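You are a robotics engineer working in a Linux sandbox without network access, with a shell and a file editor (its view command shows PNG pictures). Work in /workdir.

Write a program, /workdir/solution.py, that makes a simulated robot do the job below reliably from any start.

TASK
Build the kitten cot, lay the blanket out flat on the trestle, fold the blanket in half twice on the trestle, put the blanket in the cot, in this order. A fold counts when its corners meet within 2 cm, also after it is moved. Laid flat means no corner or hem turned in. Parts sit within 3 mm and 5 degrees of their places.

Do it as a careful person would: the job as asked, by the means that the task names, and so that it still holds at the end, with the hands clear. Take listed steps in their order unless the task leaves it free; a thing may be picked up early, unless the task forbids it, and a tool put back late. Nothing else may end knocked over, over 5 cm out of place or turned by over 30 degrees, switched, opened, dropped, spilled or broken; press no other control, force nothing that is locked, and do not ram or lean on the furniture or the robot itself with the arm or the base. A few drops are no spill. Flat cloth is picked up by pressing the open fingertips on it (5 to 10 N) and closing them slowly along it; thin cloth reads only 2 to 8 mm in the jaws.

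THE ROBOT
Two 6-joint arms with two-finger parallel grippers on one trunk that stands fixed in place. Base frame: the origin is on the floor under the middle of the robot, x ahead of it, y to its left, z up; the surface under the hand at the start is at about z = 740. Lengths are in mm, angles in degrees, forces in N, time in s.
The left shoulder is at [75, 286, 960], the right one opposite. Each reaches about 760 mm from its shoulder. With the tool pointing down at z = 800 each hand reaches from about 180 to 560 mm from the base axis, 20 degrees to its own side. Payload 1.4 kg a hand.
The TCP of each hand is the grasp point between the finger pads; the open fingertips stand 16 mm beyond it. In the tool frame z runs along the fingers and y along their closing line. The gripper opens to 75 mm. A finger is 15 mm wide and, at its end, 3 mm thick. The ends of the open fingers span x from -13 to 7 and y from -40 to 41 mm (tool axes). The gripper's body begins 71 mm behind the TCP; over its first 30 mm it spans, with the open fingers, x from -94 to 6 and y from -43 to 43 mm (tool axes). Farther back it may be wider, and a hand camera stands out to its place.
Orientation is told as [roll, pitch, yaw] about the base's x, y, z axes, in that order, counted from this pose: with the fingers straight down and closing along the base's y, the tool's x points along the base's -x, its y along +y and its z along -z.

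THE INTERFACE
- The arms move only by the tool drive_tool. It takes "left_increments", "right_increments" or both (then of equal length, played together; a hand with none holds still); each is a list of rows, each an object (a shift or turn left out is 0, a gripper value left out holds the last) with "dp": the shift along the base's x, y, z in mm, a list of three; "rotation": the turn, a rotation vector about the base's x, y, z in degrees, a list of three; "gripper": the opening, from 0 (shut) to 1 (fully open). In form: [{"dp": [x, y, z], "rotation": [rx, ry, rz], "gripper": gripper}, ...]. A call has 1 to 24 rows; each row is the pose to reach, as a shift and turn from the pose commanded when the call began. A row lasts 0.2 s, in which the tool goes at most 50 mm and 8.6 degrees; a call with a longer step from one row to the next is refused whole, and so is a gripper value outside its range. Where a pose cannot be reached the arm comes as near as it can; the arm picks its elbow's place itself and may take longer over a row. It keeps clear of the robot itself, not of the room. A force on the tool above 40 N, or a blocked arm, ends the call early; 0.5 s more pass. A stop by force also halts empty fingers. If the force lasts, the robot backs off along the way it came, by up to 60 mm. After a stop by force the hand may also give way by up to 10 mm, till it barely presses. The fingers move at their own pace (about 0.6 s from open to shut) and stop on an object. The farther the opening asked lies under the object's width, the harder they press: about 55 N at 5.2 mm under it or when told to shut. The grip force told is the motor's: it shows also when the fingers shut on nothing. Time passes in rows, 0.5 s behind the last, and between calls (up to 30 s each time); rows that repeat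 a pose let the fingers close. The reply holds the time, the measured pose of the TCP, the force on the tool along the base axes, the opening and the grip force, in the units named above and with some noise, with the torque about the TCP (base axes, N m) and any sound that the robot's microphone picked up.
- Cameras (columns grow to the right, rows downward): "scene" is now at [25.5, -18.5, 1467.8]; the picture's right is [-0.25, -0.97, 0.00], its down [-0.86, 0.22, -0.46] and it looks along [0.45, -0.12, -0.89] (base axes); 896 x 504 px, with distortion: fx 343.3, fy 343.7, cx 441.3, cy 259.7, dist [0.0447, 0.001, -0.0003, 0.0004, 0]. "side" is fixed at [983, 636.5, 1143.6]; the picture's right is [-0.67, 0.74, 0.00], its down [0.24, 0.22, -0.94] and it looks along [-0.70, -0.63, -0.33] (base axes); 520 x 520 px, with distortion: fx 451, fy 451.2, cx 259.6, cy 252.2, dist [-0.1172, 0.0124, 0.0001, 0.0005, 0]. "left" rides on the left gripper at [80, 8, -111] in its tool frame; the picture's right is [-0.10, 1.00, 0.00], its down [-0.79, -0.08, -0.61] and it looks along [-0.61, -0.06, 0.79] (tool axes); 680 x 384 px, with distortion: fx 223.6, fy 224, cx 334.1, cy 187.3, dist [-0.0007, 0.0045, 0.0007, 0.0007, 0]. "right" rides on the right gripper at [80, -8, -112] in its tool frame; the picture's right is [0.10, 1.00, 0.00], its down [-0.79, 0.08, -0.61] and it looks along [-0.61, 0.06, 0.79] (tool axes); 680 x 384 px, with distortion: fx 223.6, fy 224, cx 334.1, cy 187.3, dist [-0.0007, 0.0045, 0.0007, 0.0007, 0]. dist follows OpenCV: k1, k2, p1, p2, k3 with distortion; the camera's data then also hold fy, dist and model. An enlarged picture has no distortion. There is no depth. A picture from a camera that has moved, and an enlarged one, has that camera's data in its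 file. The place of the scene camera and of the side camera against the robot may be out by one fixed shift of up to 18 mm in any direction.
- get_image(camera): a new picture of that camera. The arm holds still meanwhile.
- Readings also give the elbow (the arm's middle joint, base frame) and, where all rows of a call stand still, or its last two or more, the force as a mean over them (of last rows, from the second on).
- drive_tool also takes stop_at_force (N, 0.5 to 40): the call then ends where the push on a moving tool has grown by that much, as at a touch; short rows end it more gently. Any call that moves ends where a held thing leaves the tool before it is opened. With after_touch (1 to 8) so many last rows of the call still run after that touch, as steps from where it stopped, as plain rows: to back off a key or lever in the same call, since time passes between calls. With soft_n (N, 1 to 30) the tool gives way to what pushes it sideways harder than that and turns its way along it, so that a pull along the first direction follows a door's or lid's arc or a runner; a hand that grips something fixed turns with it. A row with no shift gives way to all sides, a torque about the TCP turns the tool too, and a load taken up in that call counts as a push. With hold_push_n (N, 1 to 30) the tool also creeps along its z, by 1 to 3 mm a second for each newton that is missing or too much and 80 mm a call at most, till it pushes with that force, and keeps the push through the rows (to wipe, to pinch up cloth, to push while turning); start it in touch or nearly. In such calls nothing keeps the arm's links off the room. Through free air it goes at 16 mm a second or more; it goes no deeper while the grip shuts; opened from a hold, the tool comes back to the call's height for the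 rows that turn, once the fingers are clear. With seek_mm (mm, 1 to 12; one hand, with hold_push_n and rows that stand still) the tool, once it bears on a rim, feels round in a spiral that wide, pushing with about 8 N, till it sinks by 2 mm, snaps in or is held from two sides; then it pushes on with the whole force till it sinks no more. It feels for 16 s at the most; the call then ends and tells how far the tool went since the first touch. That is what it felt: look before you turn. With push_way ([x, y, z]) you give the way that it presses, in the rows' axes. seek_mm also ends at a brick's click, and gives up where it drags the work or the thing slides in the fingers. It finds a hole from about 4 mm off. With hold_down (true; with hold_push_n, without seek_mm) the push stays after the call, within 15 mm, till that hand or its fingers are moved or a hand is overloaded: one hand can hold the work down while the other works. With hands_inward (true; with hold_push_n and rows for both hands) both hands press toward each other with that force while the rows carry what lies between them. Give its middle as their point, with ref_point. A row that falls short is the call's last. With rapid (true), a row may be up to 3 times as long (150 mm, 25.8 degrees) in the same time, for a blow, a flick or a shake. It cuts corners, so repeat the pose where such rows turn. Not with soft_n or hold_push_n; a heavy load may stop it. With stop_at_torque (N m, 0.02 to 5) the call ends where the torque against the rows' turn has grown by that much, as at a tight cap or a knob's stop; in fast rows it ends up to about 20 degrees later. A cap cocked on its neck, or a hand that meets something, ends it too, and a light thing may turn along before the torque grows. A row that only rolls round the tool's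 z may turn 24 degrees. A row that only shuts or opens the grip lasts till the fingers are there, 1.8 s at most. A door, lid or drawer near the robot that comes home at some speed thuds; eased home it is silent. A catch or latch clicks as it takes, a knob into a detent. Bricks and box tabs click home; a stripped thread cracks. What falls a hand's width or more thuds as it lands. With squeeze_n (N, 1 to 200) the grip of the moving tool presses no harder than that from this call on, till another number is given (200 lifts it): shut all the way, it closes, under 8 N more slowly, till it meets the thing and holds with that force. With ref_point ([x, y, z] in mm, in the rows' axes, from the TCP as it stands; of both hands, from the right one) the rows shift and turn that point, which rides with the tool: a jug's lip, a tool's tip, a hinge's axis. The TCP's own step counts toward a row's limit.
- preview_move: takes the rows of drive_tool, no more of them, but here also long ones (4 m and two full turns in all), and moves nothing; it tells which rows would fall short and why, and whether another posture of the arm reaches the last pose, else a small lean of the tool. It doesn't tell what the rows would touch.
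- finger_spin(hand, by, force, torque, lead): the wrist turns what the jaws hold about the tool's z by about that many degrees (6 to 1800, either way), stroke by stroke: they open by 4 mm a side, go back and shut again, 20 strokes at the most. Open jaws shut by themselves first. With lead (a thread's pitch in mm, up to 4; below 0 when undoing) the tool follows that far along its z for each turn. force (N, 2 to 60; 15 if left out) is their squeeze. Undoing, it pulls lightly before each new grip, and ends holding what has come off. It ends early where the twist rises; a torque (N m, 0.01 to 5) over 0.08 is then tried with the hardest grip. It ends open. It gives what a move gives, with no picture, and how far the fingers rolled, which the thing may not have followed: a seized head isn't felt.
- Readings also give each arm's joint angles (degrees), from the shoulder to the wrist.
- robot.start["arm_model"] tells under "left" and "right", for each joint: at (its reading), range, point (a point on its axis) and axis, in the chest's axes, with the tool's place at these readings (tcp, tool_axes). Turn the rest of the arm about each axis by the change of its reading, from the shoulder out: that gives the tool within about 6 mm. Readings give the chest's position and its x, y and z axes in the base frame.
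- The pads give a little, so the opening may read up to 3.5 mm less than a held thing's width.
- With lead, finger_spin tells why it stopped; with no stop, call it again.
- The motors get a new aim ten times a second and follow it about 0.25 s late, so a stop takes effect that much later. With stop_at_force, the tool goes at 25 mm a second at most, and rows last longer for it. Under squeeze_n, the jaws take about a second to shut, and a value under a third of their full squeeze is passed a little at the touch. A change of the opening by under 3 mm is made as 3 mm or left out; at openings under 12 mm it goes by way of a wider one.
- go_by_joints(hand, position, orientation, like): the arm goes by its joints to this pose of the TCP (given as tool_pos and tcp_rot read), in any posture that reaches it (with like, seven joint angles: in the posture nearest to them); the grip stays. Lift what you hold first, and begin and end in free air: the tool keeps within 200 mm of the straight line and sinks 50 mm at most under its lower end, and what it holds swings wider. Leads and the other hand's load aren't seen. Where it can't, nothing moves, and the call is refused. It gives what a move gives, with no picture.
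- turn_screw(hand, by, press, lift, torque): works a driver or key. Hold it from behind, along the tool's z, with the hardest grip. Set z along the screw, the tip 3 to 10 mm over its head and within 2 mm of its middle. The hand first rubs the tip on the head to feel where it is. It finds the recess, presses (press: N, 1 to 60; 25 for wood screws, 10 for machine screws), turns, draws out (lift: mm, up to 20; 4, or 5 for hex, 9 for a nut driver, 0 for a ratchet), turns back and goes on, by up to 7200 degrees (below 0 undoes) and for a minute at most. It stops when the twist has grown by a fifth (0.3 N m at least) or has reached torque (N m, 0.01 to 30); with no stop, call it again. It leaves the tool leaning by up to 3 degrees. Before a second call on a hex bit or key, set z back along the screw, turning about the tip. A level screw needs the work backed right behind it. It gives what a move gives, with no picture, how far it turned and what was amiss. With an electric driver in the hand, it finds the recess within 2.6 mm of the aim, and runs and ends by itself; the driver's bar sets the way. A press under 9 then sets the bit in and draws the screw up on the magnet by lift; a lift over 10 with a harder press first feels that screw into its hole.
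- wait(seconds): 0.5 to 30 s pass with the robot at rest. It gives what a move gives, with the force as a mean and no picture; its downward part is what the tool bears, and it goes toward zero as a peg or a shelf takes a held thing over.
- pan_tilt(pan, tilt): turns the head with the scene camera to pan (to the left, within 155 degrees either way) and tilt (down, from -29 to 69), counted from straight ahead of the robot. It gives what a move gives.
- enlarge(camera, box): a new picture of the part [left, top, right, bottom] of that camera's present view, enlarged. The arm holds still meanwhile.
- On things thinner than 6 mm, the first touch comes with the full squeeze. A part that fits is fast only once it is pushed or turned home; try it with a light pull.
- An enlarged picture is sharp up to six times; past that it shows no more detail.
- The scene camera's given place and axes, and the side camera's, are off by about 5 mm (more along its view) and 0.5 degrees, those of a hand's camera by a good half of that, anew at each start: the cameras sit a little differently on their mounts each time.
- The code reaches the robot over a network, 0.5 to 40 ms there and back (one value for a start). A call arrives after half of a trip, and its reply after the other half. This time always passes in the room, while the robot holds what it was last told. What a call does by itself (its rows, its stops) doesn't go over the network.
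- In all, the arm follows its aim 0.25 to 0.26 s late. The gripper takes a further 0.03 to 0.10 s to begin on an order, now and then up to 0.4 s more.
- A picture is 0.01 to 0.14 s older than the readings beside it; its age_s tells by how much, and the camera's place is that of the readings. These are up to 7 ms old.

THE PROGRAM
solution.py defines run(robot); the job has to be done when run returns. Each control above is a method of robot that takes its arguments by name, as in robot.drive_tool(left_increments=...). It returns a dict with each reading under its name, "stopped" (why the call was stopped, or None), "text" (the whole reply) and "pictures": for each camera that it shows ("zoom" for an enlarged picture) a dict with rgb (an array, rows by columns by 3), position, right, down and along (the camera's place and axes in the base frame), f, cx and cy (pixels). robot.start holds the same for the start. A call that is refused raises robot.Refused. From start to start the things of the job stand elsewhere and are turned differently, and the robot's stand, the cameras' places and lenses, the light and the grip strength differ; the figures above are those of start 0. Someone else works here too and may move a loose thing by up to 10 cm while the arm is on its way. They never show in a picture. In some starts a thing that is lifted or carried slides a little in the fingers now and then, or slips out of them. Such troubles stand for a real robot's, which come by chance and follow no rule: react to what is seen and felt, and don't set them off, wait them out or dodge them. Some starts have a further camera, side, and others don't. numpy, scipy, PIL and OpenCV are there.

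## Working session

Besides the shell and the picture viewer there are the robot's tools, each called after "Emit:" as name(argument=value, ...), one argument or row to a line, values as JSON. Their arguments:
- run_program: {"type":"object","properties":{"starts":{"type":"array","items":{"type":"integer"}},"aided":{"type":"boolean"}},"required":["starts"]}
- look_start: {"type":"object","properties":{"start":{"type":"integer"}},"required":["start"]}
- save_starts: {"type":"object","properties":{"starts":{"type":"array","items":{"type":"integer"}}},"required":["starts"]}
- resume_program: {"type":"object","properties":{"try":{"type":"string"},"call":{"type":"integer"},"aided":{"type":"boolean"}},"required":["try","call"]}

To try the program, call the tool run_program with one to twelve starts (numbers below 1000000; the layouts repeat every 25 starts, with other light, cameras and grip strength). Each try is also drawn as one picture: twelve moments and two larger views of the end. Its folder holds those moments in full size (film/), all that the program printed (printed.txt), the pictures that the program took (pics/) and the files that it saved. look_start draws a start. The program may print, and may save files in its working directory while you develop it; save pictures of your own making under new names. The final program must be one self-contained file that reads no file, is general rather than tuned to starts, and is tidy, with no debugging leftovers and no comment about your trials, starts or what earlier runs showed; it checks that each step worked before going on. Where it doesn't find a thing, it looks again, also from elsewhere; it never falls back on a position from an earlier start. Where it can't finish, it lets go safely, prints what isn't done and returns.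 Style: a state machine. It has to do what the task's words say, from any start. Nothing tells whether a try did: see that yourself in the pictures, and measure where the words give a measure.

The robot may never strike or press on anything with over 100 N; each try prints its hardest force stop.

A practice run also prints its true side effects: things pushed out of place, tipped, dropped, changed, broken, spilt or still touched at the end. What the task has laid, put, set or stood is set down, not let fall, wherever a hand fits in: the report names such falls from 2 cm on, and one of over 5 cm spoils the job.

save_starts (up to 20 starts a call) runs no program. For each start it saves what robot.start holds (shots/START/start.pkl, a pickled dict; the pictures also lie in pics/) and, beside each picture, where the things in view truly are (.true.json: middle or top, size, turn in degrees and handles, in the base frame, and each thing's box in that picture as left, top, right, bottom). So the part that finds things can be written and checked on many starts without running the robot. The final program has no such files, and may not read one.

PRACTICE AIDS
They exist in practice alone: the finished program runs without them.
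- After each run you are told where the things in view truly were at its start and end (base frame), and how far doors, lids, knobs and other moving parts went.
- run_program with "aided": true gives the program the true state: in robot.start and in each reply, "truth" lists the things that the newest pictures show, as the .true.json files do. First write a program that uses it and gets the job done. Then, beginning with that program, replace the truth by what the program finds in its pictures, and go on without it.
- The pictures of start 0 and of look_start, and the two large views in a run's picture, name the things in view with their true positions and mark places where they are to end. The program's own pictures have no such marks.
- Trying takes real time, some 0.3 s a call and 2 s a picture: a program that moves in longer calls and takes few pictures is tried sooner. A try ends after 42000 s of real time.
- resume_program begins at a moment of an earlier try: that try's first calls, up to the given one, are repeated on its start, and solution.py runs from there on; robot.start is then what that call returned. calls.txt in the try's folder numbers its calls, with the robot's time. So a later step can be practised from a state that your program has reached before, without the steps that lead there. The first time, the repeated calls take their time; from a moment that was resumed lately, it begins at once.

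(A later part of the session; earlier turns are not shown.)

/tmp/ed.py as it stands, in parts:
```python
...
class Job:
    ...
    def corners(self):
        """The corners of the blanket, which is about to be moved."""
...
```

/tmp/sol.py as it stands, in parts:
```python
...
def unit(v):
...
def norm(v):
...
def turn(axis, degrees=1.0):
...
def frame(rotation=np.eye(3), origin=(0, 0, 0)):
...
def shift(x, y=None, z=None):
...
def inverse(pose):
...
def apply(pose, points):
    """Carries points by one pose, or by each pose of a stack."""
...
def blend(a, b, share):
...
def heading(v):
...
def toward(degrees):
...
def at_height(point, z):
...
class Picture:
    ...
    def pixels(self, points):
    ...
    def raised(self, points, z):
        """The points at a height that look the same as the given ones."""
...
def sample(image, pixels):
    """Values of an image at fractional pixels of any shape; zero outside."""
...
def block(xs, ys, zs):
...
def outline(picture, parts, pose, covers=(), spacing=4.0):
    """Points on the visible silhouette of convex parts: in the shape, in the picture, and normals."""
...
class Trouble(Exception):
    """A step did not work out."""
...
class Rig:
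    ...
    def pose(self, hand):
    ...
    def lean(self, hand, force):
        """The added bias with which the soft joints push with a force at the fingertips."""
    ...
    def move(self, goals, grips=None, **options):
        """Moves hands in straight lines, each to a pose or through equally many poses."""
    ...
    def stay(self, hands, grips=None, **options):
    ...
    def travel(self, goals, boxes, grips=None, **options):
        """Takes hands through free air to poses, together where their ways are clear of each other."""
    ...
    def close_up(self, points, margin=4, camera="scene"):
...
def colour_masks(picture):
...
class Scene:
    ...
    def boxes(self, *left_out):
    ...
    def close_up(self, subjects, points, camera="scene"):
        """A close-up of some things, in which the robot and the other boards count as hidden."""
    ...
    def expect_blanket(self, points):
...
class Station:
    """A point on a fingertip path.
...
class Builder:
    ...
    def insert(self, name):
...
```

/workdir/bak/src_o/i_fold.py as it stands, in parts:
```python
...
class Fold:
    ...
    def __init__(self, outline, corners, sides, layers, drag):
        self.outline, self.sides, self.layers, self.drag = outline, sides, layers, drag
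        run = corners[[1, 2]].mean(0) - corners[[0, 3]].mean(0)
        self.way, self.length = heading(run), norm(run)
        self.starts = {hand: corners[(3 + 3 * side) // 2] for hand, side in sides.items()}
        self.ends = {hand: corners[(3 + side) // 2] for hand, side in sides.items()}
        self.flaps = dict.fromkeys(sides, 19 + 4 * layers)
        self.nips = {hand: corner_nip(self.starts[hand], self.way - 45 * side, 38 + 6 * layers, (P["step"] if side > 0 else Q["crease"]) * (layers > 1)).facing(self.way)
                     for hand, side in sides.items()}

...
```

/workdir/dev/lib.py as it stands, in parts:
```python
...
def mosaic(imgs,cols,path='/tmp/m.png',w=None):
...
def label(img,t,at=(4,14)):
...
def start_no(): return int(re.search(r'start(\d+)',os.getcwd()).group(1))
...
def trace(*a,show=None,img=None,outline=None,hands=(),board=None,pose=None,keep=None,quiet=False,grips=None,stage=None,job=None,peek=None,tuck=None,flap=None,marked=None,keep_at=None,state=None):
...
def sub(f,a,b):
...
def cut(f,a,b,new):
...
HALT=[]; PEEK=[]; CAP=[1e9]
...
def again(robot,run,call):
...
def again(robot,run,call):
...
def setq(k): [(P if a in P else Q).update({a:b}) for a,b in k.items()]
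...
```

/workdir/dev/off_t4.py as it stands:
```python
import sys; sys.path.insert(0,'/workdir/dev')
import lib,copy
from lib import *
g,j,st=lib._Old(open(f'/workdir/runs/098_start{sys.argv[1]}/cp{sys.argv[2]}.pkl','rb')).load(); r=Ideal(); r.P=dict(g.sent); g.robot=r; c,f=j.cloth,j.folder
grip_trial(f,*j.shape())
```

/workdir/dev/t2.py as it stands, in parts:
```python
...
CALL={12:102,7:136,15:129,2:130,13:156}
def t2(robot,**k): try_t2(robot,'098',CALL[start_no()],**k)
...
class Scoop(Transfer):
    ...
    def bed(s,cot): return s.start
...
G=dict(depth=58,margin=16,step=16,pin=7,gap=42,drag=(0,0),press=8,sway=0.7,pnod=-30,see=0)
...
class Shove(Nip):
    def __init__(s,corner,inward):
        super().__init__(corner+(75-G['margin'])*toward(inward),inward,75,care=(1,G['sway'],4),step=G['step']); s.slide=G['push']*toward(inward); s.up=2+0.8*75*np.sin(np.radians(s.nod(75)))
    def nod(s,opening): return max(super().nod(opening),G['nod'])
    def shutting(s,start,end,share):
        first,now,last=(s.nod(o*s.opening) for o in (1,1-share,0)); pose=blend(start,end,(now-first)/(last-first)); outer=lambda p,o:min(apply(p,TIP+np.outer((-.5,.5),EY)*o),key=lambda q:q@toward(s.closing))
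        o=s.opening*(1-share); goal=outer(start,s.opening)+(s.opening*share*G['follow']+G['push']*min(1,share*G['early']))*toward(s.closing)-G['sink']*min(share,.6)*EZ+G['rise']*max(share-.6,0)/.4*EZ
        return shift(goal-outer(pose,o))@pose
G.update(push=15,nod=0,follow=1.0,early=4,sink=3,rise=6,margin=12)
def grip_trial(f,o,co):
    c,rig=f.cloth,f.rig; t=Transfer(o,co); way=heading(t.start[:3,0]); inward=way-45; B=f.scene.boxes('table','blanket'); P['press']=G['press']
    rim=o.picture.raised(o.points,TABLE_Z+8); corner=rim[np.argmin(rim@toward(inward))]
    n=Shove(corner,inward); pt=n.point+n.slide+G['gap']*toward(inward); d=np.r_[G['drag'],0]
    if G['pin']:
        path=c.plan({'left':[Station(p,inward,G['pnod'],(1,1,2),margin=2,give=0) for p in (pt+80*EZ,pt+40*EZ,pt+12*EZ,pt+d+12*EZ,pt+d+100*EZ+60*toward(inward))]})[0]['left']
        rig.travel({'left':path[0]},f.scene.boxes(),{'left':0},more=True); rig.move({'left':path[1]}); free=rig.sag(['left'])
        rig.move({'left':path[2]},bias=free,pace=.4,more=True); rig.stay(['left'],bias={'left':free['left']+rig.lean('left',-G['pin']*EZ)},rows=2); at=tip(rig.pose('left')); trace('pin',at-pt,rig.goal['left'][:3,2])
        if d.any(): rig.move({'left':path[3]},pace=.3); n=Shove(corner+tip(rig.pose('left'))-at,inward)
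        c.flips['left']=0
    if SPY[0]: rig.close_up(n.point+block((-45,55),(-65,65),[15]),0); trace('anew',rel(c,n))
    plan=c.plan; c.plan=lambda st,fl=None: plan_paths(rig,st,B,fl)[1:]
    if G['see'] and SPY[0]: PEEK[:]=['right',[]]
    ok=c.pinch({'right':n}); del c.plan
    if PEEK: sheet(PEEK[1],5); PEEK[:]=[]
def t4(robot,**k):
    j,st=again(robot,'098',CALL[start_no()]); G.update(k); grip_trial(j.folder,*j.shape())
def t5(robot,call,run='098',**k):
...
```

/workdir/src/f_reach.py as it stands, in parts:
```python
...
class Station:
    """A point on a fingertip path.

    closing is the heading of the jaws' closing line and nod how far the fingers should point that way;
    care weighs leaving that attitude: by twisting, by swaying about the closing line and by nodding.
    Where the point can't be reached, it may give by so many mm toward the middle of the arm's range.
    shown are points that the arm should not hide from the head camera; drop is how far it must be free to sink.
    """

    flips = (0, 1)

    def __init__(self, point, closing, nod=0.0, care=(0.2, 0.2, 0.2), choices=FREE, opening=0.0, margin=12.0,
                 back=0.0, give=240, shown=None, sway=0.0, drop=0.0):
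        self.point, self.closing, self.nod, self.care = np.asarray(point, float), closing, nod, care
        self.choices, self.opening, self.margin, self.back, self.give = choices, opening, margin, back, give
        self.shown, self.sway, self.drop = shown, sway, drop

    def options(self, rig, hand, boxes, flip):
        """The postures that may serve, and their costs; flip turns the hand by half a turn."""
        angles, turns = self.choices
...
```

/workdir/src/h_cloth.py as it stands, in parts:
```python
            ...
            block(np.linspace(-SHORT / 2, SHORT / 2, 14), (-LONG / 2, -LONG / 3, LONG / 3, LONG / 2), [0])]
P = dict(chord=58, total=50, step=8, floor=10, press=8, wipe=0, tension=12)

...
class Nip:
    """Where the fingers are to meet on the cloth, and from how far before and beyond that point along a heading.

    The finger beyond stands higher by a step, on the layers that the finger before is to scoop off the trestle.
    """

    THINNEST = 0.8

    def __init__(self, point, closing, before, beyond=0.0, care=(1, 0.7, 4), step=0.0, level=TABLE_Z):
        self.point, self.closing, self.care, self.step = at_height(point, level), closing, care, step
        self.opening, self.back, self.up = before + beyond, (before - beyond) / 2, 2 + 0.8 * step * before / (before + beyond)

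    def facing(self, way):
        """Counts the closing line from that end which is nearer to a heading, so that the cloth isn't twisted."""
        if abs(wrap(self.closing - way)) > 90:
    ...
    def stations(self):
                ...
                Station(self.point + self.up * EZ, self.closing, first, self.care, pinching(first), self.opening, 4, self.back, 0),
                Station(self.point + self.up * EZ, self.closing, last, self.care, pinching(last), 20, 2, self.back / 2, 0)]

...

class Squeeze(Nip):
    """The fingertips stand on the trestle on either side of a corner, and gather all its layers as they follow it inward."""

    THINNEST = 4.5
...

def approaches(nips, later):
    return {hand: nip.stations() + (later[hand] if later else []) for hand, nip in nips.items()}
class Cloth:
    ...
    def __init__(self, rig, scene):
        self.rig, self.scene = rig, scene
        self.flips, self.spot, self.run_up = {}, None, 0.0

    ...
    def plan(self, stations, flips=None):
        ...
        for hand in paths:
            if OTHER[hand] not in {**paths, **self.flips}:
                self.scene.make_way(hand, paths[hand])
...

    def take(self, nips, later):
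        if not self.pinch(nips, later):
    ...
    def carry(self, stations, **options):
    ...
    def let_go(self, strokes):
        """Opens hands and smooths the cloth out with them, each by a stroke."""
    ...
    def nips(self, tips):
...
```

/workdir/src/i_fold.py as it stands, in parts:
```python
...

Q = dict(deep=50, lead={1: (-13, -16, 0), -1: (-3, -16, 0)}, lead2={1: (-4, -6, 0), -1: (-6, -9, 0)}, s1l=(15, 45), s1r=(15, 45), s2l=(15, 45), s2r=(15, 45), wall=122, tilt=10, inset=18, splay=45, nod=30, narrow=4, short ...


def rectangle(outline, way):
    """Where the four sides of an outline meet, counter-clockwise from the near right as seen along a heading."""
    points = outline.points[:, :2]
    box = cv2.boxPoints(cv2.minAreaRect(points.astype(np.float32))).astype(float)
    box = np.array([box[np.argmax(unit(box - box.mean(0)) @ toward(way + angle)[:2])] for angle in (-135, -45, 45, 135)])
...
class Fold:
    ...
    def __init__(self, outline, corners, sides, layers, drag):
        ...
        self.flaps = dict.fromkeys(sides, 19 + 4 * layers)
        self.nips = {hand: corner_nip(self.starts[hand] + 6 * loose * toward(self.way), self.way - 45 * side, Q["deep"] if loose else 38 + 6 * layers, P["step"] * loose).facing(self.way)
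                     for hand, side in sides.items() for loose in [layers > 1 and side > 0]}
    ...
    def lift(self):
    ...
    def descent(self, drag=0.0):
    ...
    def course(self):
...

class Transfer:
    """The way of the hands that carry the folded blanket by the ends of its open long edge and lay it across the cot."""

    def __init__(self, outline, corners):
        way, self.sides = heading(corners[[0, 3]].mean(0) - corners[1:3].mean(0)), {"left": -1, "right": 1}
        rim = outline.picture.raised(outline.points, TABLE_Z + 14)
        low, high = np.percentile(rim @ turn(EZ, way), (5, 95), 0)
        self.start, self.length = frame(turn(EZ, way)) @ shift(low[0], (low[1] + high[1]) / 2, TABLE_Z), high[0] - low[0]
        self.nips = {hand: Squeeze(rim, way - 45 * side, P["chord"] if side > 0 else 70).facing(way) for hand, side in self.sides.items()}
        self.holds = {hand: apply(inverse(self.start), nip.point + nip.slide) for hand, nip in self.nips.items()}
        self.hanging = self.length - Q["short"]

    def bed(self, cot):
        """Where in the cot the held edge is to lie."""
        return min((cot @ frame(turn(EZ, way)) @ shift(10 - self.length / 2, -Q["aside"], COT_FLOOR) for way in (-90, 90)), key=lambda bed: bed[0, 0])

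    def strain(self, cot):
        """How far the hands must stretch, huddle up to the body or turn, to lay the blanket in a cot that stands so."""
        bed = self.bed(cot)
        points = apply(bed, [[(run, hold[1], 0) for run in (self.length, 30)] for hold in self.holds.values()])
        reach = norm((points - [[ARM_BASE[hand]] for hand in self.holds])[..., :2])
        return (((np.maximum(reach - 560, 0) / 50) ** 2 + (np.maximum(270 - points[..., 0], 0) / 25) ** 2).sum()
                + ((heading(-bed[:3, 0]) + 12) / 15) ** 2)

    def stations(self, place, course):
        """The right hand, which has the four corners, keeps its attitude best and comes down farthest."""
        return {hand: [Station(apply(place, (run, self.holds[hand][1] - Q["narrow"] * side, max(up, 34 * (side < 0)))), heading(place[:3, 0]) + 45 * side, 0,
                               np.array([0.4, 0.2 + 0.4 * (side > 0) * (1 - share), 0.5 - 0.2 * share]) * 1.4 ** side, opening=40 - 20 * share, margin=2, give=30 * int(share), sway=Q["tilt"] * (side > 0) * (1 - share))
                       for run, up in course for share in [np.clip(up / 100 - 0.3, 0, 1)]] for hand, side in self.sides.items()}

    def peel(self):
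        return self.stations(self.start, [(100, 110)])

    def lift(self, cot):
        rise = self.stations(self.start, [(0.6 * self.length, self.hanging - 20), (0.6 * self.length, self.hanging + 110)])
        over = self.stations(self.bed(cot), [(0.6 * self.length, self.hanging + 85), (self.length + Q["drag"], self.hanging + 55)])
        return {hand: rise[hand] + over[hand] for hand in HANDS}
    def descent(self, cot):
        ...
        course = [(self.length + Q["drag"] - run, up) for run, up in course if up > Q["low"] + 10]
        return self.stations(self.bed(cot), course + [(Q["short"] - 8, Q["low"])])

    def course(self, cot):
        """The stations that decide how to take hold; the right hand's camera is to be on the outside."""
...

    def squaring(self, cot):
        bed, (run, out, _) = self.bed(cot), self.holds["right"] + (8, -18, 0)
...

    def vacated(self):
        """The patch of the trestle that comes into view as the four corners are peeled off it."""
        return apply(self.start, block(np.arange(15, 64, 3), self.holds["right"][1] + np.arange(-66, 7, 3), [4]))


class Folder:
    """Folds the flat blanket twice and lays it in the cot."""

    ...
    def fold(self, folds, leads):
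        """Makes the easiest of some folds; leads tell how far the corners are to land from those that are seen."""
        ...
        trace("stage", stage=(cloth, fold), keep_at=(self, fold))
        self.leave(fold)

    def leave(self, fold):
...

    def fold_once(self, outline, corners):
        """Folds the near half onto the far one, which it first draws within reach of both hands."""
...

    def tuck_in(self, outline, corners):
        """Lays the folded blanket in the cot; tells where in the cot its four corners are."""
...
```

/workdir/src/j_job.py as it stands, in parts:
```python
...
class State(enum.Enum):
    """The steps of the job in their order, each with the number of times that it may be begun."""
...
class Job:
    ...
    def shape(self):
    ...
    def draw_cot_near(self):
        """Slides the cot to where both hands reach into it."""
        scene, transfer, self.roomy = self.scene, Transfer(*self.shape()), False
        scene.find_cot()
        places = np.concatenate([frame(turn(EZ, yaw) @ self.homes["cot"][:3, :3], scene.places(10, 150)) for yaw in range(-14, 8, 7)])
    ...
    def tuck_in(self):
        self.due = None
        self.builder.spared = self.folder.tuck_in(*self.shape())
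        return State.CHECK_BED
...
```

```bash
cd /workdir && python3 - <<'E'
import sys; sys.path.insert(0,'dev')
from lib import *
sub('h','P = dict(chord=58, total=50, step=8, floor=10, press=8, wipe=0, tension=12)','P = dict(scoop=58, rise=15, step=7, floor=10, press=8, tension=12)')
cut('h','class Squeeze(Nip):','def approaches','''def chord(rim, inward, depth):
    """The middle and the length of the line across an outline's corner, so deep inside it."""
    along, across, _ = (rim @ turn(EZ, inward)).T
    across = across[along < along.min() + depth]
    return turn(EZ, inward) @ (along.min() + depth, across.min() + np.ptp(across) / 2, TABLE_Z), np.ptp(across)


class Squeeze(Nip):
    """The fingertips stand on the trestle on either side of a corner, and gather all its layers as they follow it inward."""

    THINNEST = 4.5

    def __init__(self, rim, inward):
        depth = max(depth for depth in range(16, 37, 2) if depth == 16 or chord(rim, inward, depth)[1] < 70)
        super().__init__(chord(rim, inward, depth)[0], inward + 90, 37.5, 37.5, (2, 0.5, 12))
        self.slide = (50 - depth) * toward(inward)

    def shutting(self, start, end, share):
        return shift(share * self.slide) @ start


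def corner_nip(point, inward, depth=44, **options):
    return Nip(point + depth * toward(inward), inward, depth + 14, **options)


''')
sub('h','self.flips, self.spot, self.run_up = {}, None, 0.0','self.flips, self.spot, self.run_up, self.pinning = {}, None, 0.0, False')
sub('h','if OTHER[hand] not in {**paths, **self.flips}:','if OTHER[hand] not in {**paths, **self.flips} and not self.pinning:')
sub('h','    def take(self, nips, later):','''    @contextlib.contextmanager
    def pinned(self, hand, point, way):
        """Holds the cloth down at a point meanwhile, with the shut fingers of a hand that leans toward a heading."""
        rig, offsets = self.rig, [(0, 0, 80), (0, 0, 45), (0, 0, 12), (60, 0, 100)] @ turn(EZ, way).T
        above, near, down, clear = self.plan({hand: [Station(point + offset, way, -36, (1, 1, 2), margin=2, give=0) for offset in offsets]})[0][hand]
        rig.travel({hand: above}, self.scene.boxes(), {hand: 0}, more=True)
        rig.move({hand: near})
        free = rig.sag([hand])
        rig.move({hand: down}, bias=free, pace=0.4, more=True)
        rig.stay([hand], bias={hand: free[hand] + rig.lean(hand, -7 * EZ)}, rows=2, more=True)
        self.pinning = True
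        try:
            yield
        finally:
            self.pinning = False
        rig.move({hand: [shift(30 * EZ) @ rig.pose(hand), clear]}, bias=free)

    def take(self, nips, later):''')
sub('i','Q["deep"] if loose else 38 + 6 * layers, P["step"] * loose)','Q["deep"] if loose else 38 + 6 * layers, step=P["step"] * loose)')
sub('i','self.starts[hand] + 6 * loose * toward(self.way), self.way','self.starts[hand], self.way')
cut('i','Q = dict(','\n\n\ndef rectangle','Q = dict(deep=37, lead={1: (-15, -5, 0), -1: (4, -5, 0)}, lead2={1: (7, 3, 0), -1: (-3, -5, 0)}, inset=18, splay=45, nod=30, narrow=0, short=26, drag=20, low=22, aside=3, gap=36, tilt=30, stroke=15)')
cut('i','class Transfer:','    def bed(self','''class Transfer:
    """The way of the hands that carry the folded blanket by the ends of its open long edge and lay it across the cot.

    The right hand scoops up the four corners while the left one pins the layers behind them.
    """

    def __init__(self, outline, corners):
        way, rim = heading(corners[[0, 3]].mean(0) - corners[1:3].mean(0)), outline.picture.raised(outline.points, TABLE_Z + 12)
        low, high = np.percentile(rim @ turn(EZ, way), (5, 95), 0)
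        self.start, self.length = frame(turn(EZ, way)) @ shift(low[0], (low[1] + high[1]) / 2, TABLE_Z), high[0] - low[0]
        self.inward, self.hanging = way - 45, self.length - 35
        self.corner = chord(rim, self.inward, 20)[0] - 20 * toward(self.inward)
        self.pin = self.corner + (P["scoop"] + Q["gap"]) * toward(self.inward)
        self.nips = {"left": Squeeze(rim, way + 45).facing(way),
                     "right": corner_nip(self.corner, self.inward, P["scoop"], care=(1, 2, 4), step=P["rise"])}
        self.holds = {hand: apply(inverse(self.start), nip.point + nip.slide) for hand, nip in self.nips.items()}

    def overreach(self):
        """By how much, and which way, the four corners lie too far off for the scoop."""
        reach = at_height(self.corner - 55 * toward(self.inward) - ARM_BASE["right"], 0)
        return norm(reach) - 475, unit(reach)

''')
cut('i','    def stations(self, place','    def peel','''    def stations(self, place, course):
        """Near the ground, the fingers turn so that the corners can fall flat from them."""
        way, stations = heading(place[:3, 0]), {hand: [] for hand in HANDS}
        for run, up in course:
            low = np.clip(1.3 - up / 100, 0, 1)
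            left, right = apply(place, [(run, self.holds["left"][1] + Q["narrow"], max(up, 34)), (run, self.holds["right"][1] - Q["narrow"], up)])
            options = dict(margin=2, give=30 * (low == 0))
            stations["left"].append(Station(left, way - 45, 0, (0.3, 0.15, 0.2 + 0.15 * low), opening=20 + 20 * low, **options))
            stations["right"].append(Station(right, way - 45 * low, Q["tilt"] * low, (0.7, 0.4, 0.6), opening=20, sway=35 * (low - 1), **options))
        return stations

''')
sub('i','(Q["short"] - 8, Q["low"])','(Q["short"], Q["low"])')
cut('i','    def squaring(self','class Folder','''    def vacated(self):
        """The patch of the trestle that comes into view as the four corners are lifted off it."""
        patch = block(np.arange(6, 40, 2), np.arange(-30, 31, 2), [3])
        return self.corner + patch[np.abs(patch[:, 1]) < patch[:, 0]] @ turn(EZ, self.inward).T


''')
cut('i','        self.leave(fold)','    def fold_once','''        cloth.let_go({hand: 15 * toward(fold.way + 45 * side) for hand, side in fold.sides.items()})

''')
cut('i','    def tuck_in(self',None,'''    def draw_near(self, transfer):
        """Slides the folded blanket toward the right arm; the soft arm trails its command by some way."""
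        excess, away = transfer.overreach()
        with self.cloth.pinned("left", transfer.pin + 15 * toward(transfer.inward), transfer.inward):
            self.rig.move({"left": shift(-(excess + 25) * away) @ self.rig.goal["left"]}, pace=0.3)

    def tuck_in(self, transfer):
        """Lays the folded blanket in the cot; tells where in the cot its four corners are."""
        cloth, rig, cot = self.cloth, self.rig, self.scene.cot
        with cloth.pinned("left", transfer.pin, transfer.inward):
            cloth.take({"right": transfer.nips["right"]}, transfer.course(cot))
        picture = rig.close_up(transfer.vacated(), 90, "right")
        left_behind = sample(colour_masks(picture)["cloth"].astype(np.float32), picture.pixels(transfer.vacated())).mean()
        trace("taken", left_behind, tuck=cloth, marked=(picture, transfer.vacated()))
        if left_behind > 1.03:
            raise Trouble("a layer of the blanket was left behind")
        cloth.take({"left": transfer.nips["left"]}, None)
        cloth.carry(transfer.peel(), pace=0.4)
        trace("peeled", tuck=cloth)
        cloth.carry(transfer.lift(cot), pace=0.4)
        rig.stay(HANDS, bias=rig.sag(HANDS, 0.7), rows=4)
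        trace("over", tuck=cloth, keep_at=(self, transfer))
        return self.lay_in(transfer)

    def lay_in(self, transfer):
        cloth, rig, cot = self.cloth, self.rig, self.scene.cot
        cloth.carry(transfer.descent(cot), pace=0.4)
        trace("laid", tuck=cloth)
        cloth.let_go({"right": Q["stroke"] * toward(heading(transfer.bed(cot)[:3, 0]) + 135)})
        cloth.flips = {}
        rig.stay(["left"], {"left": (10, 75)}, rows=6, more=True)
        rig.move({"left": shift(90 * EZ) @ rig.goal["left"]}, pace=0.4)
        return apply(inverse(cot) @ transfer.bed(cot), transfer.holds["right"])
''')
sub('h','''    THINNEST = 0.8
''','''    THINNEST, slide = 0.8, np.zeros(3)
''')
sub('j','self.folder.tuck_in(*self.shape())','self.folder.tuck_in(Transfer(*self.shape()))')
sub('j','''        """Slides the cot to where both hands reach into it."""
        scene, transfer, self.roomy = self.scene, Transfer(*self.shape()), False
''','''        """Slides the folded blanket to where its corners can be scooped up, and the cot to where both hands reach into it."""
        scene, transfer, self.roomy = self.scene, Transfer(*self.shape()), False
        if transfer.overreach()[0] > 15:
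            self.folder.draw_near(transfer)
            return State.INSPECT
''')
E
grep -n "if marked\|if grips" -A3 dev/lib.py | cut -c1-260; cat dev/off_job.py
```

```text
106:    if marked:
107-        p,pts=marked; im=u8(p); [cv2.circle(im,tuple(u.astype(int)),1,(255,255,0),-1) for u in p.pixels(pts)]; im=cv2.resize(im,(im.shape[1]*400//im.shape[0],400),interpolation=cv2.INTER_AREA); img=im if img is None else np.concatenate([img,im],1)
108:    if grips:
109-        rig,nips=grips; ims=[cv2.resize(np.asarray(s.enlarge(camera=h,box=[250,130,430,270])['pictures']['zoom']['rgb']).astype(np.uint8),(360,280)) for h in nips]; img=np.concatenate(ims,1)
110-        if 'blanket' in s.T:
111-            C=np.array(s.T['blanket']['own_corners'])
import sys; sys.path.insert(0,'/workdir/dev')
from lib import *
import lib
from lib import _Old
Outline.follow=lambda s,o,p,g:g
lib.trace=lambda *a,**k:None; _s=lib.sample; lib.sample=lambda i,p:_s(i,p)*(sys._getframe(1).f_code.co_name!="tuck_in")
_pp=lib.plan_paths
def pp(rig,st,*a):
    r=_pp(rig,st,*a); print('  plan',len(min(st.values(),key=len)),round(r[0],1),*[(h[0],r[2][h],tip(p[-1]).astype(int).tolist(),p[-1][:3,2].round(1).tolist(),[int(wrap(heading(q[:3,1])+180*r[2][h]-x.closing)) for q,x in zip(p,st[h])],solve_arm(h,p)[0][:,5].astype(int).tolist()) for h,p in r[1].items()]); return r
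lib.plan_paths=pp
for s in sys.argv[3:]:
  d=f'runs/{sys.argv[1]}_start{s}'; T=open(d+'/log.txt').read()
  for name in sys.argv[2].split(','):
    call=re.search(r'STATE '+name+r'.*',T); call=re.findall(r'checkpoint (\d+)',T[:call.start()])[-1]
    g,j,st=_Old(open(f'{d}/cp{call}.pkl','rb')).load(); print(s,st.name,call)
    r=Ideal(); r.P=dict(g.sent); g.robot=r; c=j.cloth; o=j.outline=Outline(j.outline.picture,j.scene.on_table); c.look=lambda *a:o; g.close_up=lambda *a:o.picture; t=time.time()
    try:
        if name=='DRAW_COT_NEAR':
            if os.environ.get('B'): j.scene.seated=list(BOARDS)
            j.scene.find_cot=lambda:0; j.builder.steer_cot=lambda goal,t:j.scene.expect_cot(goal); j.draw_cot_near(); tr=Transfer(*j.shape())
            print('  cot',j.scene.cot[:2,3],heading(j.scene.cot[:3,1]),tr.strain(j.scene.cot),tr.length,tr.holds,[norm(n.slide) for n in tr.nips.values()]); j.tuck_in()
        else: getattr(j,name.lower())()
    except Trouble as e: print(e,[(t.name,t.lineno) for t in traceback.extract_tb(e.__traceback__)[1:]])
```

```bash
cd /workdir && python3 - <<'E'
s=open('dev/off_job.py').read()
s=s.replace("j.scene.find_cot=lambda:0;","tr=Transfer(*j.shape()); e,a=tr.overreach(); print('  over',e); j.folder.draw_near(tr); o.points=o.points-max(e,0)*a; j.scene.expect_blanket(o.points); j.scene.find_cot=lambda:0;")
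open('dev/off_job.py','w').write(s)
E
B=1 python3 dev/off_job.py 098 DRAW_COT_NEAR 12 7 | cut -c1-260
cat >> dev/t2.py <<'E'
def t6(robot,call,run='098',**k):
    j,st=again(robot,run,call); setq(k); j.cloth.pinning=False; HALT[:]=['TIDY_UP','SPREAD','MAKE_ROOM']; j.run(st)
E
```

```text
12 DRAW_COT_NEAR 102
  over 44.969352612818625
  plan 4 0.4 ('l', 0, [420, 33, 840], [0.4, -0.5, -0.8], [0, 0, 0, 0], [70, 70, 70, 67])Traceback (most recent call last):
  File "/workdir/dev/off_job.py", line 20, in <module>
    tr=Transfer(*j.shape()); e,a=tr.overreach(); print('  over',e); j.folder.draw_near(tr); o.points=o.points-max(e,0)*a; j.scene.expect_blanket(o.points); j.scene.find_cot=lambda:0; j.builder.steer_cot=lambda goal,t:j.scene.expect_cot(goal); j.draw_cot_near(); tr=Transfer(*j.shape())
                                                                    ~~~~~~~~~~~~~~~~~~^^^^
  File "/workdir/src/i_fold.py", line 230, in draw_near
    with self.cloth.pinned("left", transfer.pin + 15 * toward(transfer.inward), transfer.inward):
         ~~~~~~~~~~~~~~~~~^^^^^^^^^^^^^^^^^^^^^^^^^^^^^^^^^^^^^^^^^^^^^^^^^^^^^^^^^^^^^^^^^^^^^^
    return next(self.gen)
  File "/workdir/src/h_cloth.py", line 140, in pinned
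    above, near, down, clear = self.plan({hand: [Station(point + offset, way, -36, (1, 1, 2), margin=2, give=0) for offset in offsets]})[0][hand]
                               ~~~~~~~~~^^^^^^^^^^^^^^^^^^^^^^^^^^^^^^^^^^^^^^^^^^^^^^^^^^^^^^^^^^^^^^^^^^^^^^^^^^^^^^^^^^^^^^^^^^^^^^^^
  File "/workdir/src/h_cloth.py", line 128, in plan
    if OTHER[hand] not in {**paths, **self.flips} and not self.pinning:
                                                          ^^^^^^^^^^^^
AttributeError: 'Cloth' object has no attribute 'pinning'
```

```bash
cd /workdir && sed -i 's/c=j.cloth; o=j.outline=/c=j.cloth; c.pinning=False; o=j.outline=/' dev/off_job.py; B=1 python3 dev/off_job.py 098 DRAW_COT_NEAR 12 7 | cut -c1-260
```

```text
12 DRAW_COT_NEAR 102
  over 44.969352612818625
  plan 4 0.4 ('l', 0, [420, 33, 840], [0.4, -0.5, -0.8], [0, 0, 0, 0], [70, 70, 70, 67])
  cot [ 450.5 -299.6] 0.24252174923194103 6.03978425618645 212.39795643745094 {'left': array([ 39.3, -98.1,   0. ]), 'right': array([40.6, 92.7,  0. ])} [np.float64(18.0), np.float64(0.0)]
  plan 4 0.4 ('l', 0, [387, 7, 839], [0.4, -0.5, -0.8], [0, 0, 0, 0], [74, 74, 74, 72])
  plan 7 16.6 ('r', 0, [521, -388, 790], [0.3, 0.3, -0.9], [15, 10, 10, 0, -15, 0, 0], [25, 22, 27, 46, 94, 83, 57])
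  plan 3 1.8 ('l', 0, [486, 131, 742], [0.1, 0.1, -1.0], [0, 0, 0], [59, 58, 57])
  plan 1 1.0 ('l', 0, [412, 128, 849], [0.2, 0.1, -1.0], [0], [62]) ('r', 0, [386, -60, 850], [-0.3, 0.3, -0.9], [0], [43])
  plan 4 6.9 ('l', 0, [313, -199, 1000], [0.3, -0.5, -0.8], [0, 0, -15, -15], [63, 66, 84, 88]) ('r', 0, [314, -389, 1000], [0.2, 0.1, -1.0], [0, 0, -15, -15], [46, 45, 88, 94])
  plan 5 7.5 ('l', 0, [520, -198, 802], [0.9, -0.0, -0.5], [-15, 0, 0, 0, 0], [88, 97, 98, 95, 99]) ('r', 0, [521, -388, 790], [0.2, 0.4, -0.9], [-15, -15, 0, 0, 0], [102, 96, 89, 68, 59])
  plan 3 0.7 ('r', 0, [527, -395, 900], [0.3, 0.3, -0.9], [15, 0, 0], [74, 58, 58])
7 DRAW_COT_NEAR 136
  over 75.50301323158544
  plan 4 0.4 ('l', 0, [402, 59, 839], [0.4, -0.4, -0.8], [0, 0, 0, 0], [78, 78, 78, 75])
  cot [ 405.2 -278.5] 0.1617627187337243 2.836554501096135 210.6777275171664 {'left': array([ 38.9, -92.2,   0. ]), 'right': array([43.1, 85.9,  0. ])} [np.float64(18.0), np.float64(0.0)]
  plan 4 0.5 ('l', 1, [344, 21, 839], [0.4, -0.4, -0.8], [0, 0, 0, 0], [-82, -82, -82, -80])
  plan 7 12.9 ('r', 0, [474, -361, 789], [0.2, 0.4, -0.9], [15, 10, 0, 0, -15, 0, 0], [31, 28, 25, 54, 78, 80, 57])
  plan 3 0.7 ('l', 1, [423, 148, 742], [0.0, 0.0, -1.0], [0, 0, 0], [-104, -103, -103])
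  plan 1 2.0 ('l', 1, [350, 132, 850], [0.0, 0.0, -1.0], [0], [-94]) ('r', 0, [359, -45, 849], [-0.4, 0.6, -0.7], [0], [52])
  plan 4 6.8 ('l', 1, [269, -183, 998], [-0.2, -0.5, -0.8], [0, 15, 0, -15], [-98, -82, -80, -86]) ('r', 0, [270, -361, 998], [0.2, 0.1, -1.0], [0, 0, -15, -15], [58, 54, 84, 90])
  plan 5 4.5 ('l', 1, [474, -183, 802], [-0.0, -0.7, -0.7], [-15, 0, 0, 0, 15], [-87, -76, -81, -84, -74]) ('r', 0, [474, -361, 789], [0.2, 0.4, -0.9], [-15, 0, 0, 0, 0], [89, 101, 81, 63, 57])
  plan 3 0.4 ('r', 0, [481, -367, 899], [0.3, 0.3, -0.9], [0, 0, 0], [56, 56, 55])
```

```bash
cd /workdir && python3 - <<'E'
import sys; sys.path.insert(0,'dev')
from lib import *
sub('f','''    shown are points that the arm should not hide from the head camera; drop is how far it must be free to sink.
    """

    flips = (0, 1)

''','''    shown are points that the arm should not hide from the head camera; drop is how far it must be free to sink.
    The flips of a path's last station tell whether the hand may be turned by half a turn (1) or not (0).
    """

''')
sub('f','sway=0.0, drop=0.0):','sway=0.0, drop=0.0, flips=(0, 1)):')
sub('f','self.shown, self.sway, self.drop = shown, sway, drop','self.shown, self.sway, self.drop, self.flips = shown, sway, drop, flips')
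sub('h','THINNEST, slide = 0.8, np.zeros(3)','THINNEST = 0.8\n    slide, flips = np.zeros(3), (0, 1)')
sub('h','20, 2, self.back / 2, 0)]','20, 2, self.back / 2, 0, flips=self.flips)]')
sub('h','def take(self, nips, later):','def take(self, nips, later=None):')
sub('i','''        with cloth.pinned("left", transfer.pin, transfer.inward):
            cloth.take({"right": transfer.nips["right"]}, transfer.course(cot))
''','''        for hand, flip in cloth.plan(approaches(transfer.nips, transfer.course(cot)))[1].items():
            transfer.nips[hand].flips = (flip,)
        with cloth.pinned("left", transfer.pin, transfer.inward):
            cloth.take({"right": transfer.nips["right"]})
''')
sub('i','cloth.take({"left": transfer.nips["left"]}, None)','cloth.take({"left": transfer.nips["left"]})')
E
B=1 python3 dev/off_job.py 098 DRAW_COT_NEAR 12 | cut -c1-260; echo 't6(robot,102)' > dev/queue.txt
```

```text
12 DRAW_COT_NEAR 102
  over 44.969352612818625
  plan 4 0.4 ('l', 0, [420, 33, 840], [0.4, -0.5, -0.8], [0, 0, 0, 0], [70, 70, 70, 67])
  cot [ 450.5 -299.6] 0.24252174923194103 6.03978425618645 212.39795643745094 {'left': array([ 39.3, -98.1,   0. ]), 'right': array([40.6, 92.7,  0. ])} [np.float64(18.0), np.float64(0.0)]
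  plan 7 24.9 ('l', 0, [520, -198, 802], [0.9, -0.0, -0.5], [0, 0, 0, 0, -15, 0, 0], [59, 58, 57, 61, 88, 98, 99]) ('r', 0, [521, -388, 790], [0.3, 0.3, -0.9], [15, 10, 10, 0, -15, 0, 0], [25, 22, 27, 46, 94, 83, 57])
  plan 4 0.4 ('l', 0, [387, 7, 839], [0.4, -0.5, -0.8], [0, 0, 0, 0], [74, 74, 74, 72])
  plan 3 8.8 ('r', 0, [456, -78, 744], [-0.3, 0.5, -0.8], [15, 10, 10], [25, 22, 27])
  plan 3 1.8 ('l', 0, [486, 131, 742], [0.1, 0.1, -1.0], [0, 0, 0], [59, 58, 57])
  plan 1 1.0 ('l', 0, [412, 128, 849], [0.2, 0.1, -1.0], [0], [62]) ('r', 0, [386, -60, 850], [-0.3, 0.3, -0.9], [0], [43])
  plan 4 6.9 ('l', 0, [313, -199, 1000], [0.3, -0.5, -0.8], [0, 0, -15, -15], [63, 66, 84, 88]) ('r', 0, [314, -389, 1000], [0.2, 0.1, -1.0], [0, 0, -15, -15], [46, 45, 88, 94])
  plan 5 7.5 ('l', 0, [520, -198, 802], [0.9, -0.0, -0.5], [-15, 0, 0, 0, 0], [88, 97, 98, 95, 99]) ('r', 0, [521, -388, 790], [0.2, 0.4, -0.9], [-15, -15, 0, 0, 0], [102, 96, 89, 68, 59])
  plan 3 0.7 ('r', 0, [527, -395, 900], [0.3, 0.3, -0.9], [15, 0, 0], [74, 58, 58])
```

Emit:
resume_program(
  try="098_start12",
  call=102,
  aided=true,
)

```text
start 12: the program ran to its end; ended at 308 s after 61 calls; force stops 0; side effects: none; picture: runs/116_start12/film.png
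truly, at the start (base frame, mm): headboard middle [432.0, 232.0, 820.0], turned 12.0 degrees; footboard middle [443.0, 183.0, 781.0], turned 12.0 degrees; blanket middle [467.0, -175.0, 764.0], its own corners [[423.0, -102.0, 755.0], [554.0, -69.0, 751.0], [430.0, -196.0, 776.0], [301.0, -252.0, 743.0]], 22% lying open; trestle top [630.0, -100.0, 740.0], turned -90.0 degrees; cot top [485.0, -520.0, 768.0], turned -90.0 degrees; board rack middle [437.0, 207.0, 753.0], turned 12.0 degrees; kitten cot middle [485.0, -520.0, 782.0], turned -90.0 degrees
truly, at the end (base frame, mm): headboard middle [430.0, 422.0, 820.0], turned 12.0 degrees; footboard middle [441.0, 374.0, 781.0], turned 12.0 degrees; blanket middle [462.0, -304.0, 785.0], its own corners [[567.0, -429.0, 777.0], [558.0, -402.0, 790.0], [392.0, -239.0, 771.0], [565.0, -427.0, 771.0]], 23% lying open; trestle top [630.0, -100.0, 740.0], turned -90.0 degrees; cot top [469.0, -311.0, 768.0], turned -89.0 degrees; kitten cot middle [469.0, -311.0, 782.0], turned -89.0 degrees; cot leaflet middle [805.0, 35.0, 873.0], turned -85.0 degrees
```

```bash
cd /workdir && cat dev/last.sh; rm -f /tmp/m.png; grep -v '^   #' runs/116_start12/log.txt | cut -c1-200; ls runs/116_start12/*.jpg
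```

```text
# usage: last.sh N pattern : logs of the N newest runs
for d in $(ls -dt /workdir/runs/*/ | head -$1 | tac); do echo "== $(basename $d) $(grep BEGIN $d/log.txt | cut -d' ' -f7-)"; grep -E "$2|EXC|TROUBLE|   #" $d/log.txt | grep -v BEGIN | sed -E 's/^\[[^]]*\] //; s/, +/,/g; s/d0.*jpg//; s/array//g; s/\[ +/[/g' | cut -c1-200; done
BEGIN Mon Jan  4 10:37:11 2027 t6(robot,102)
FOLD2 [203 280 213 257] [7, 5, 6] [15, 12, 11] [-8, -7, 23] max 30
[103 t=206.4 r=1] zoom d001_zoom.jpg
checkpoint 103
[103 t=206.4 r=1] STATE DRAW_COT_NEAR 
checkpoint 106
[106 t=214.9 r=25] STATE INSPECT 
[108 t=217.5 r=29] blanket 0.28 TRUE [[464, -131, 752], [452, -103, 763], [457, -114, 743], [460, -121, 746]] 0.26 d002_blanket.jpg
[108 t=217.5 r=29] misfit [204.7 279.2 211.7 257.9] 7.62 [2.5 8.5 2.9 7. ] 
FOLD2 [204 279 211 257] [6, 5, 6] [14, 12, 12] [-9, -8, 23] max 30
[109 t=217.5 r=29] zoom d003_zoom.jpg
checkpoint 109
[109 t=217.5 r=29] STATE DRAW_COT_NEAR 
[110 t=217.5 r=30] cot [ 480.  -513.1  740. ] -89.82 1.00 
[110 t=217.5 r=30] astray 205.81 
[110 t=217.5 r=31] drag right 1.81 [ 480.7 -654.6  790. ] [ 0.5  0.  -0.9] to [ 482.  -319.1  740. ] -88.83 
[112 t=222.4 r=35] cot [ 480.  -513.1  740. ] -89.78 0.99 
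[116 t=227.2 r=40] took right 12.00 [ 1.  -0.9  1.1] 
[121 t=235.7 r=55] cot [ 485.2 -317.9  740. ] -90.12 0.96 
[121 t=235.7 r=55] astray 36.77 
[121 t=235.7 r=56] drag right 0.79 [ 355.5 -176.2  790. ] [ 0.2 -0.  -1. ] to [ 460.  -303.4  740. ] -87.75 
[123 t=239.1 r=59] cot [ 485.  -317.9  740. ] -90.11 0.93 
[126 t=243.0 r=63] took right 11.80 [ 1.1 -1.6  0.9] 
[130 t=247.6 r=71] cot [ 463.4 -304.1  740. ] -88.76 0.91 
[130 t=247.6 r=71] astray 17.51 
checkpoint 130
[130 t=247.6 r=71] STATE INSPECT 
[132 t=250.6 r=74] blanket 0.28 TRUE [[464, -131, 752], [452, -103, 763], [457, -114, 743], [460, -121, 746]] 0.26 d004_blanket.jpg
[132 t=250.6 r=74] misfit [204.6 279.3 211.7 259. ] 7.62 [3.5 8.8 3.  7.1] 
checkpoint 132
[132 t=250.6 r=74] STATE TUCK_IN 
[136 t=264.0 r=106] pressed [(array([ 0.4, -0.8, -1.1]), array([-0.1,  0.1, -1. ]))] 
[139 t=268.3 r=130] pinched [('r', 7.0, array([ 0,  3, 35]))] CORNER [[-16, 8, -1], [-18, -1, 18], [-33, 5, 28], [-48, -2, -32]] d005_pinched.jpg
[142 t=270.1 r=140] taken 0.43 [[0, 0, 3], [-26, 24, 35], [-15, 9, 65], [-16, 25, 55]] max 35 span 108.28 106.17 [0.0, 7.0] d006_taken.jpg
[144 t=275.9 r=163] pressed [(array([-0.7, -1. ,  2.6]), array([ 0.4,  0.2, -0.9]))] 
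[147 t=280.3 r=188] pinched [('l', 8.4, array([-19,  -1,  38]))] CORNER [[-152, 137, 16]] d007_pinched.jpg
[149 t=282.4 r=204] peeled [[0, 0, 3], [-83, -23, 104], [-76, -35, 136], [-77, -20, 125]] max 86 span 191.11 190.42 [8.4, 6.8] d008_peeled.jpg
checkpoint 153
[153 t=293.2 r=266] over [[0, 0, 55], [12, -176, 257], [3, -180, 289], [4, -170, 275]] max 180 span 182.19 190.42 [7.2, 6.8] d009_over.jpg
[155 t=298.2 r=294] laid [[0, 0, 31], [134, -167, 51], [129, -178, 83], [134, -166, 72]] max 219 span 186.54 190.80 [6.8, 6.8] d010_laid.jpg
[160 t=307.8 r=340] blanket 0.26 TRUE [[567, -429, 777], [558, -402, 790], [392, -239, 771], [565, -427, 771]] 0.23 d011_blanket.jpg
FOLDCOT [194 236 203 266] [192, 169, 31] [194, 170, 37] [167, 162, 50] max 258
[161 t=307.8 r=340] zoom d012_zoom.jpg
checkpoint 161
[161 t=307.8 r=340] STATE CHECK_BED 
[162 t=307.8 r=341] blanket 0.26 TRUE [[567, -429, 777], [558, -402, 790], [392, -239, 771], [565, -427, 771]] 0.23 d013_blanket.jpg
[163 t=307.8 r=342] cot [ 463.5 -304.2  740.1] -88.71 0.98 
[163 t=307.8 r=342] bed [-126.3 -105.5   47.9] [121.6 100.1  48. ] 0.83 
checkpoint 163
EXC SystemError('halt') [('run', 5), ('<module>', 1), ('t6', 119), ('run', 50), ('trace', 93)]
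runs/116_start12/d001_zoom.jpg
runs/116_start12/d002_blanket.jpg
runs/116_start12/d003_zoom.jpg
runs/116_start12/d004_blanket.jpg
runs/116_start12/d005_pinched.jpg
runs/116_start12/d006_taken.jpg
runs/116_start12/d007_pinched.jpg
runs/116_start12/d008_peeled.jpg
runs/116_start12/d009_over.jpg
runs/116_start12/d010_laid.jpg
runs/116_start12/d011_blanket.jpg
runs/116_start12/d012_zoom.jpg
runs/116_start12/d013_blanket.jpg
```

```bash
cd /workdir && cat > dev/v.py <<'E'
import sys; sys.path.insert(0,'/workdir/dev')
from lib import *
cols,w,h=map(int,sys.argv[1:4]); ims=[]
for f in sys.argv[4:]:
    a=np.array(Image.open(f).convert('RGB')); k=min(w/a.shape[1],h/a.shape[0]); ims.append(label(cv2.resize(a,None,fx=k,fy=k,interpolation=cv2.INTER_AREA),f[5:-4]))
mosaic(ims,cols)
E
rm -f /tmp/m.png; python3 dev/v.py 3 600 400 runs/116_start12/d0{05,06,09,10,11,12}*
```

```text
(no output)
```

View /tmp/m.png

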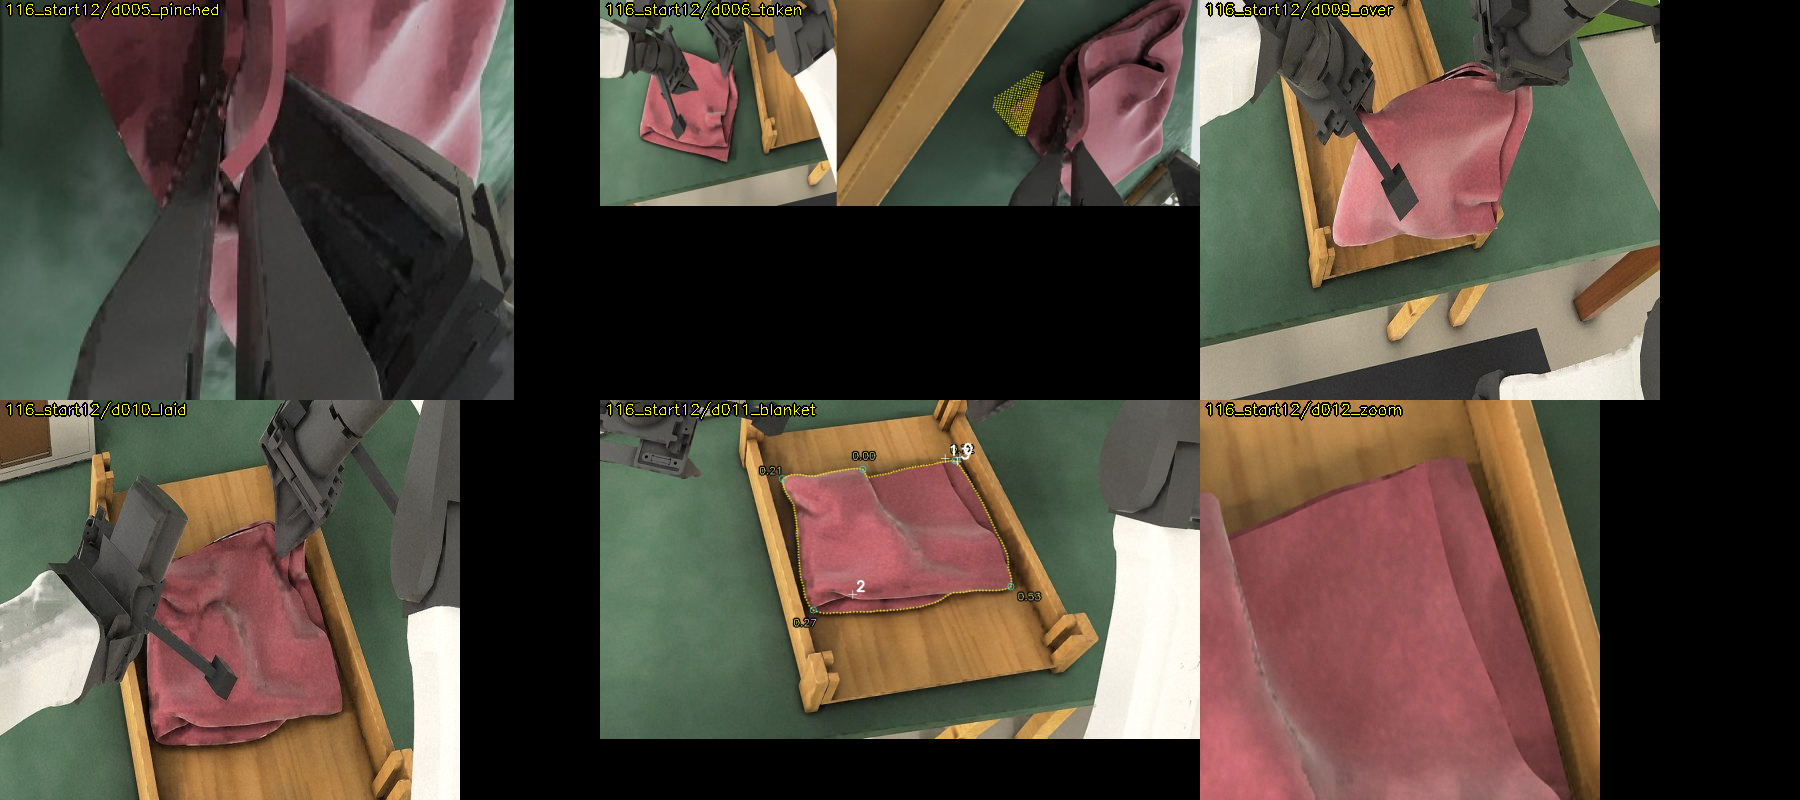

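```bash
cd /workdir && sed -n 31,40p src/c_room.py; python3 - <<'E'
s=open('dev/t2.py').read()
s=s.replace("pose=blend(start,end,(now-first)/(last-first)); outer","pose=blend(start,end,(now-first)/(last-first) if last>first else share); outer")
s=s.replace("super().__init__(corner+(75-G['margin'])*toward(inward),","super().__init__(corner+((75*np.cos(np.radians(G['nod']))-G['margin'])*toward(inward)-G['lat']*toward(inward+90)),")
s=s.replace("    def nod(s,opening): return max(","    def stations(s):\n        st=super().stations(); st[2].point=s.point+s.slide+12*EZ; st[0].point=st[1].point+70*EZ\n        for x in st: x.sway=G['lean']\n        return st\n    def nod(s,opening): return max(")
s=s.replace("s.up=2+0.8*75*np.sin(np.radians(s.nod(75)))","s.up=75*np.sin(np.radians(s.nod(75)))-1")
s=s.replace("G.update(push=15,","G.update(lat=0,lean=0,push=15,")
s=s.replace("(s.opening*share*G['follow']+","(s.opening*np.cos(np.radians(first))*share*G['follow']+")
s=s.replace("j,st=again(robot,'098',CALL[start_no()]); G.update(k);","j,st=again(robot,'098',CALL[start_no()]); G.update(k); j.cloth.pinning=False;")
open('dev/t2.py','w').write(s)
E
sed -i 's/^grip_trial/c.pinning=False; G.update(eval(sys.argv[3])); grip_trial/' dev/off_t4.py
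python3 dev/off_t4.py 12 102 "dict(gap=30,nod=40,push=8,early=1,margin=10,drag=(-125,30),sway=2,lean=-15)"; python3 dev/off_t4.py 12 102 "dict(gap=30,nod=40,push=8,early=1,margin=10,drag=(-125,30),sway=2,lean=15)"
```

```text
FINGER_BALLS = np.array([(0, 2, 11, 5), (-5, 3, -2, 8), (-5, 6, -24, 11), (-28, 5, -20, 9),
                         (-8, 11, -48, 14), (-45, 11, -46, 14), (-82, 11, -52, 14)], float)
HAND_BALLS = np.array([(-15, 25, -78, 22), (-15, -25, -78, 22), (-73, 25, -80, 25), (-73, -25, -80, 25),
                       (-44, 0, -115, 34), (-50, 0, -166, 44), (86, 0, -120, 22), (40, 0, -120, 12)], float)
LINK_BALLS = np.array([(0, 0.25, 0, 36), (0, 0.45, 0, 36), (0, 0.65, 0, 38), (0, 0.83, 0, 43), (1, 0, 0, 48),
                       (1, 0.14, 30, 48), (1, 0.28, 48, 52), (1, 0.47, 35, 40), (1, 0.65, 22, 33),
                       (1, 0.82, 11, 33), (2, 0, 0, 45), (2, 0.85, 45, 34)])


def hand_balls(gap):
pin [-29.1  26.6 -30.5] [ 0.4 -0.5 -0.8]
pressed [(array([ -4.2, -16.7, -28.3]), array([-0.2,  0.7, -0.7]))]
pinched [('r', 8, array([-4,  6, 48]))]
pin [-29.1  26.6 -30.5] [ 0.4 -0.5 -0.8]
pressed [(array([  8.1, -10.7, -32.5]), array([-0.4,  0.5, -0.8]))]
pinched [('r', 8, array([-13,   1,  48]))]
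```

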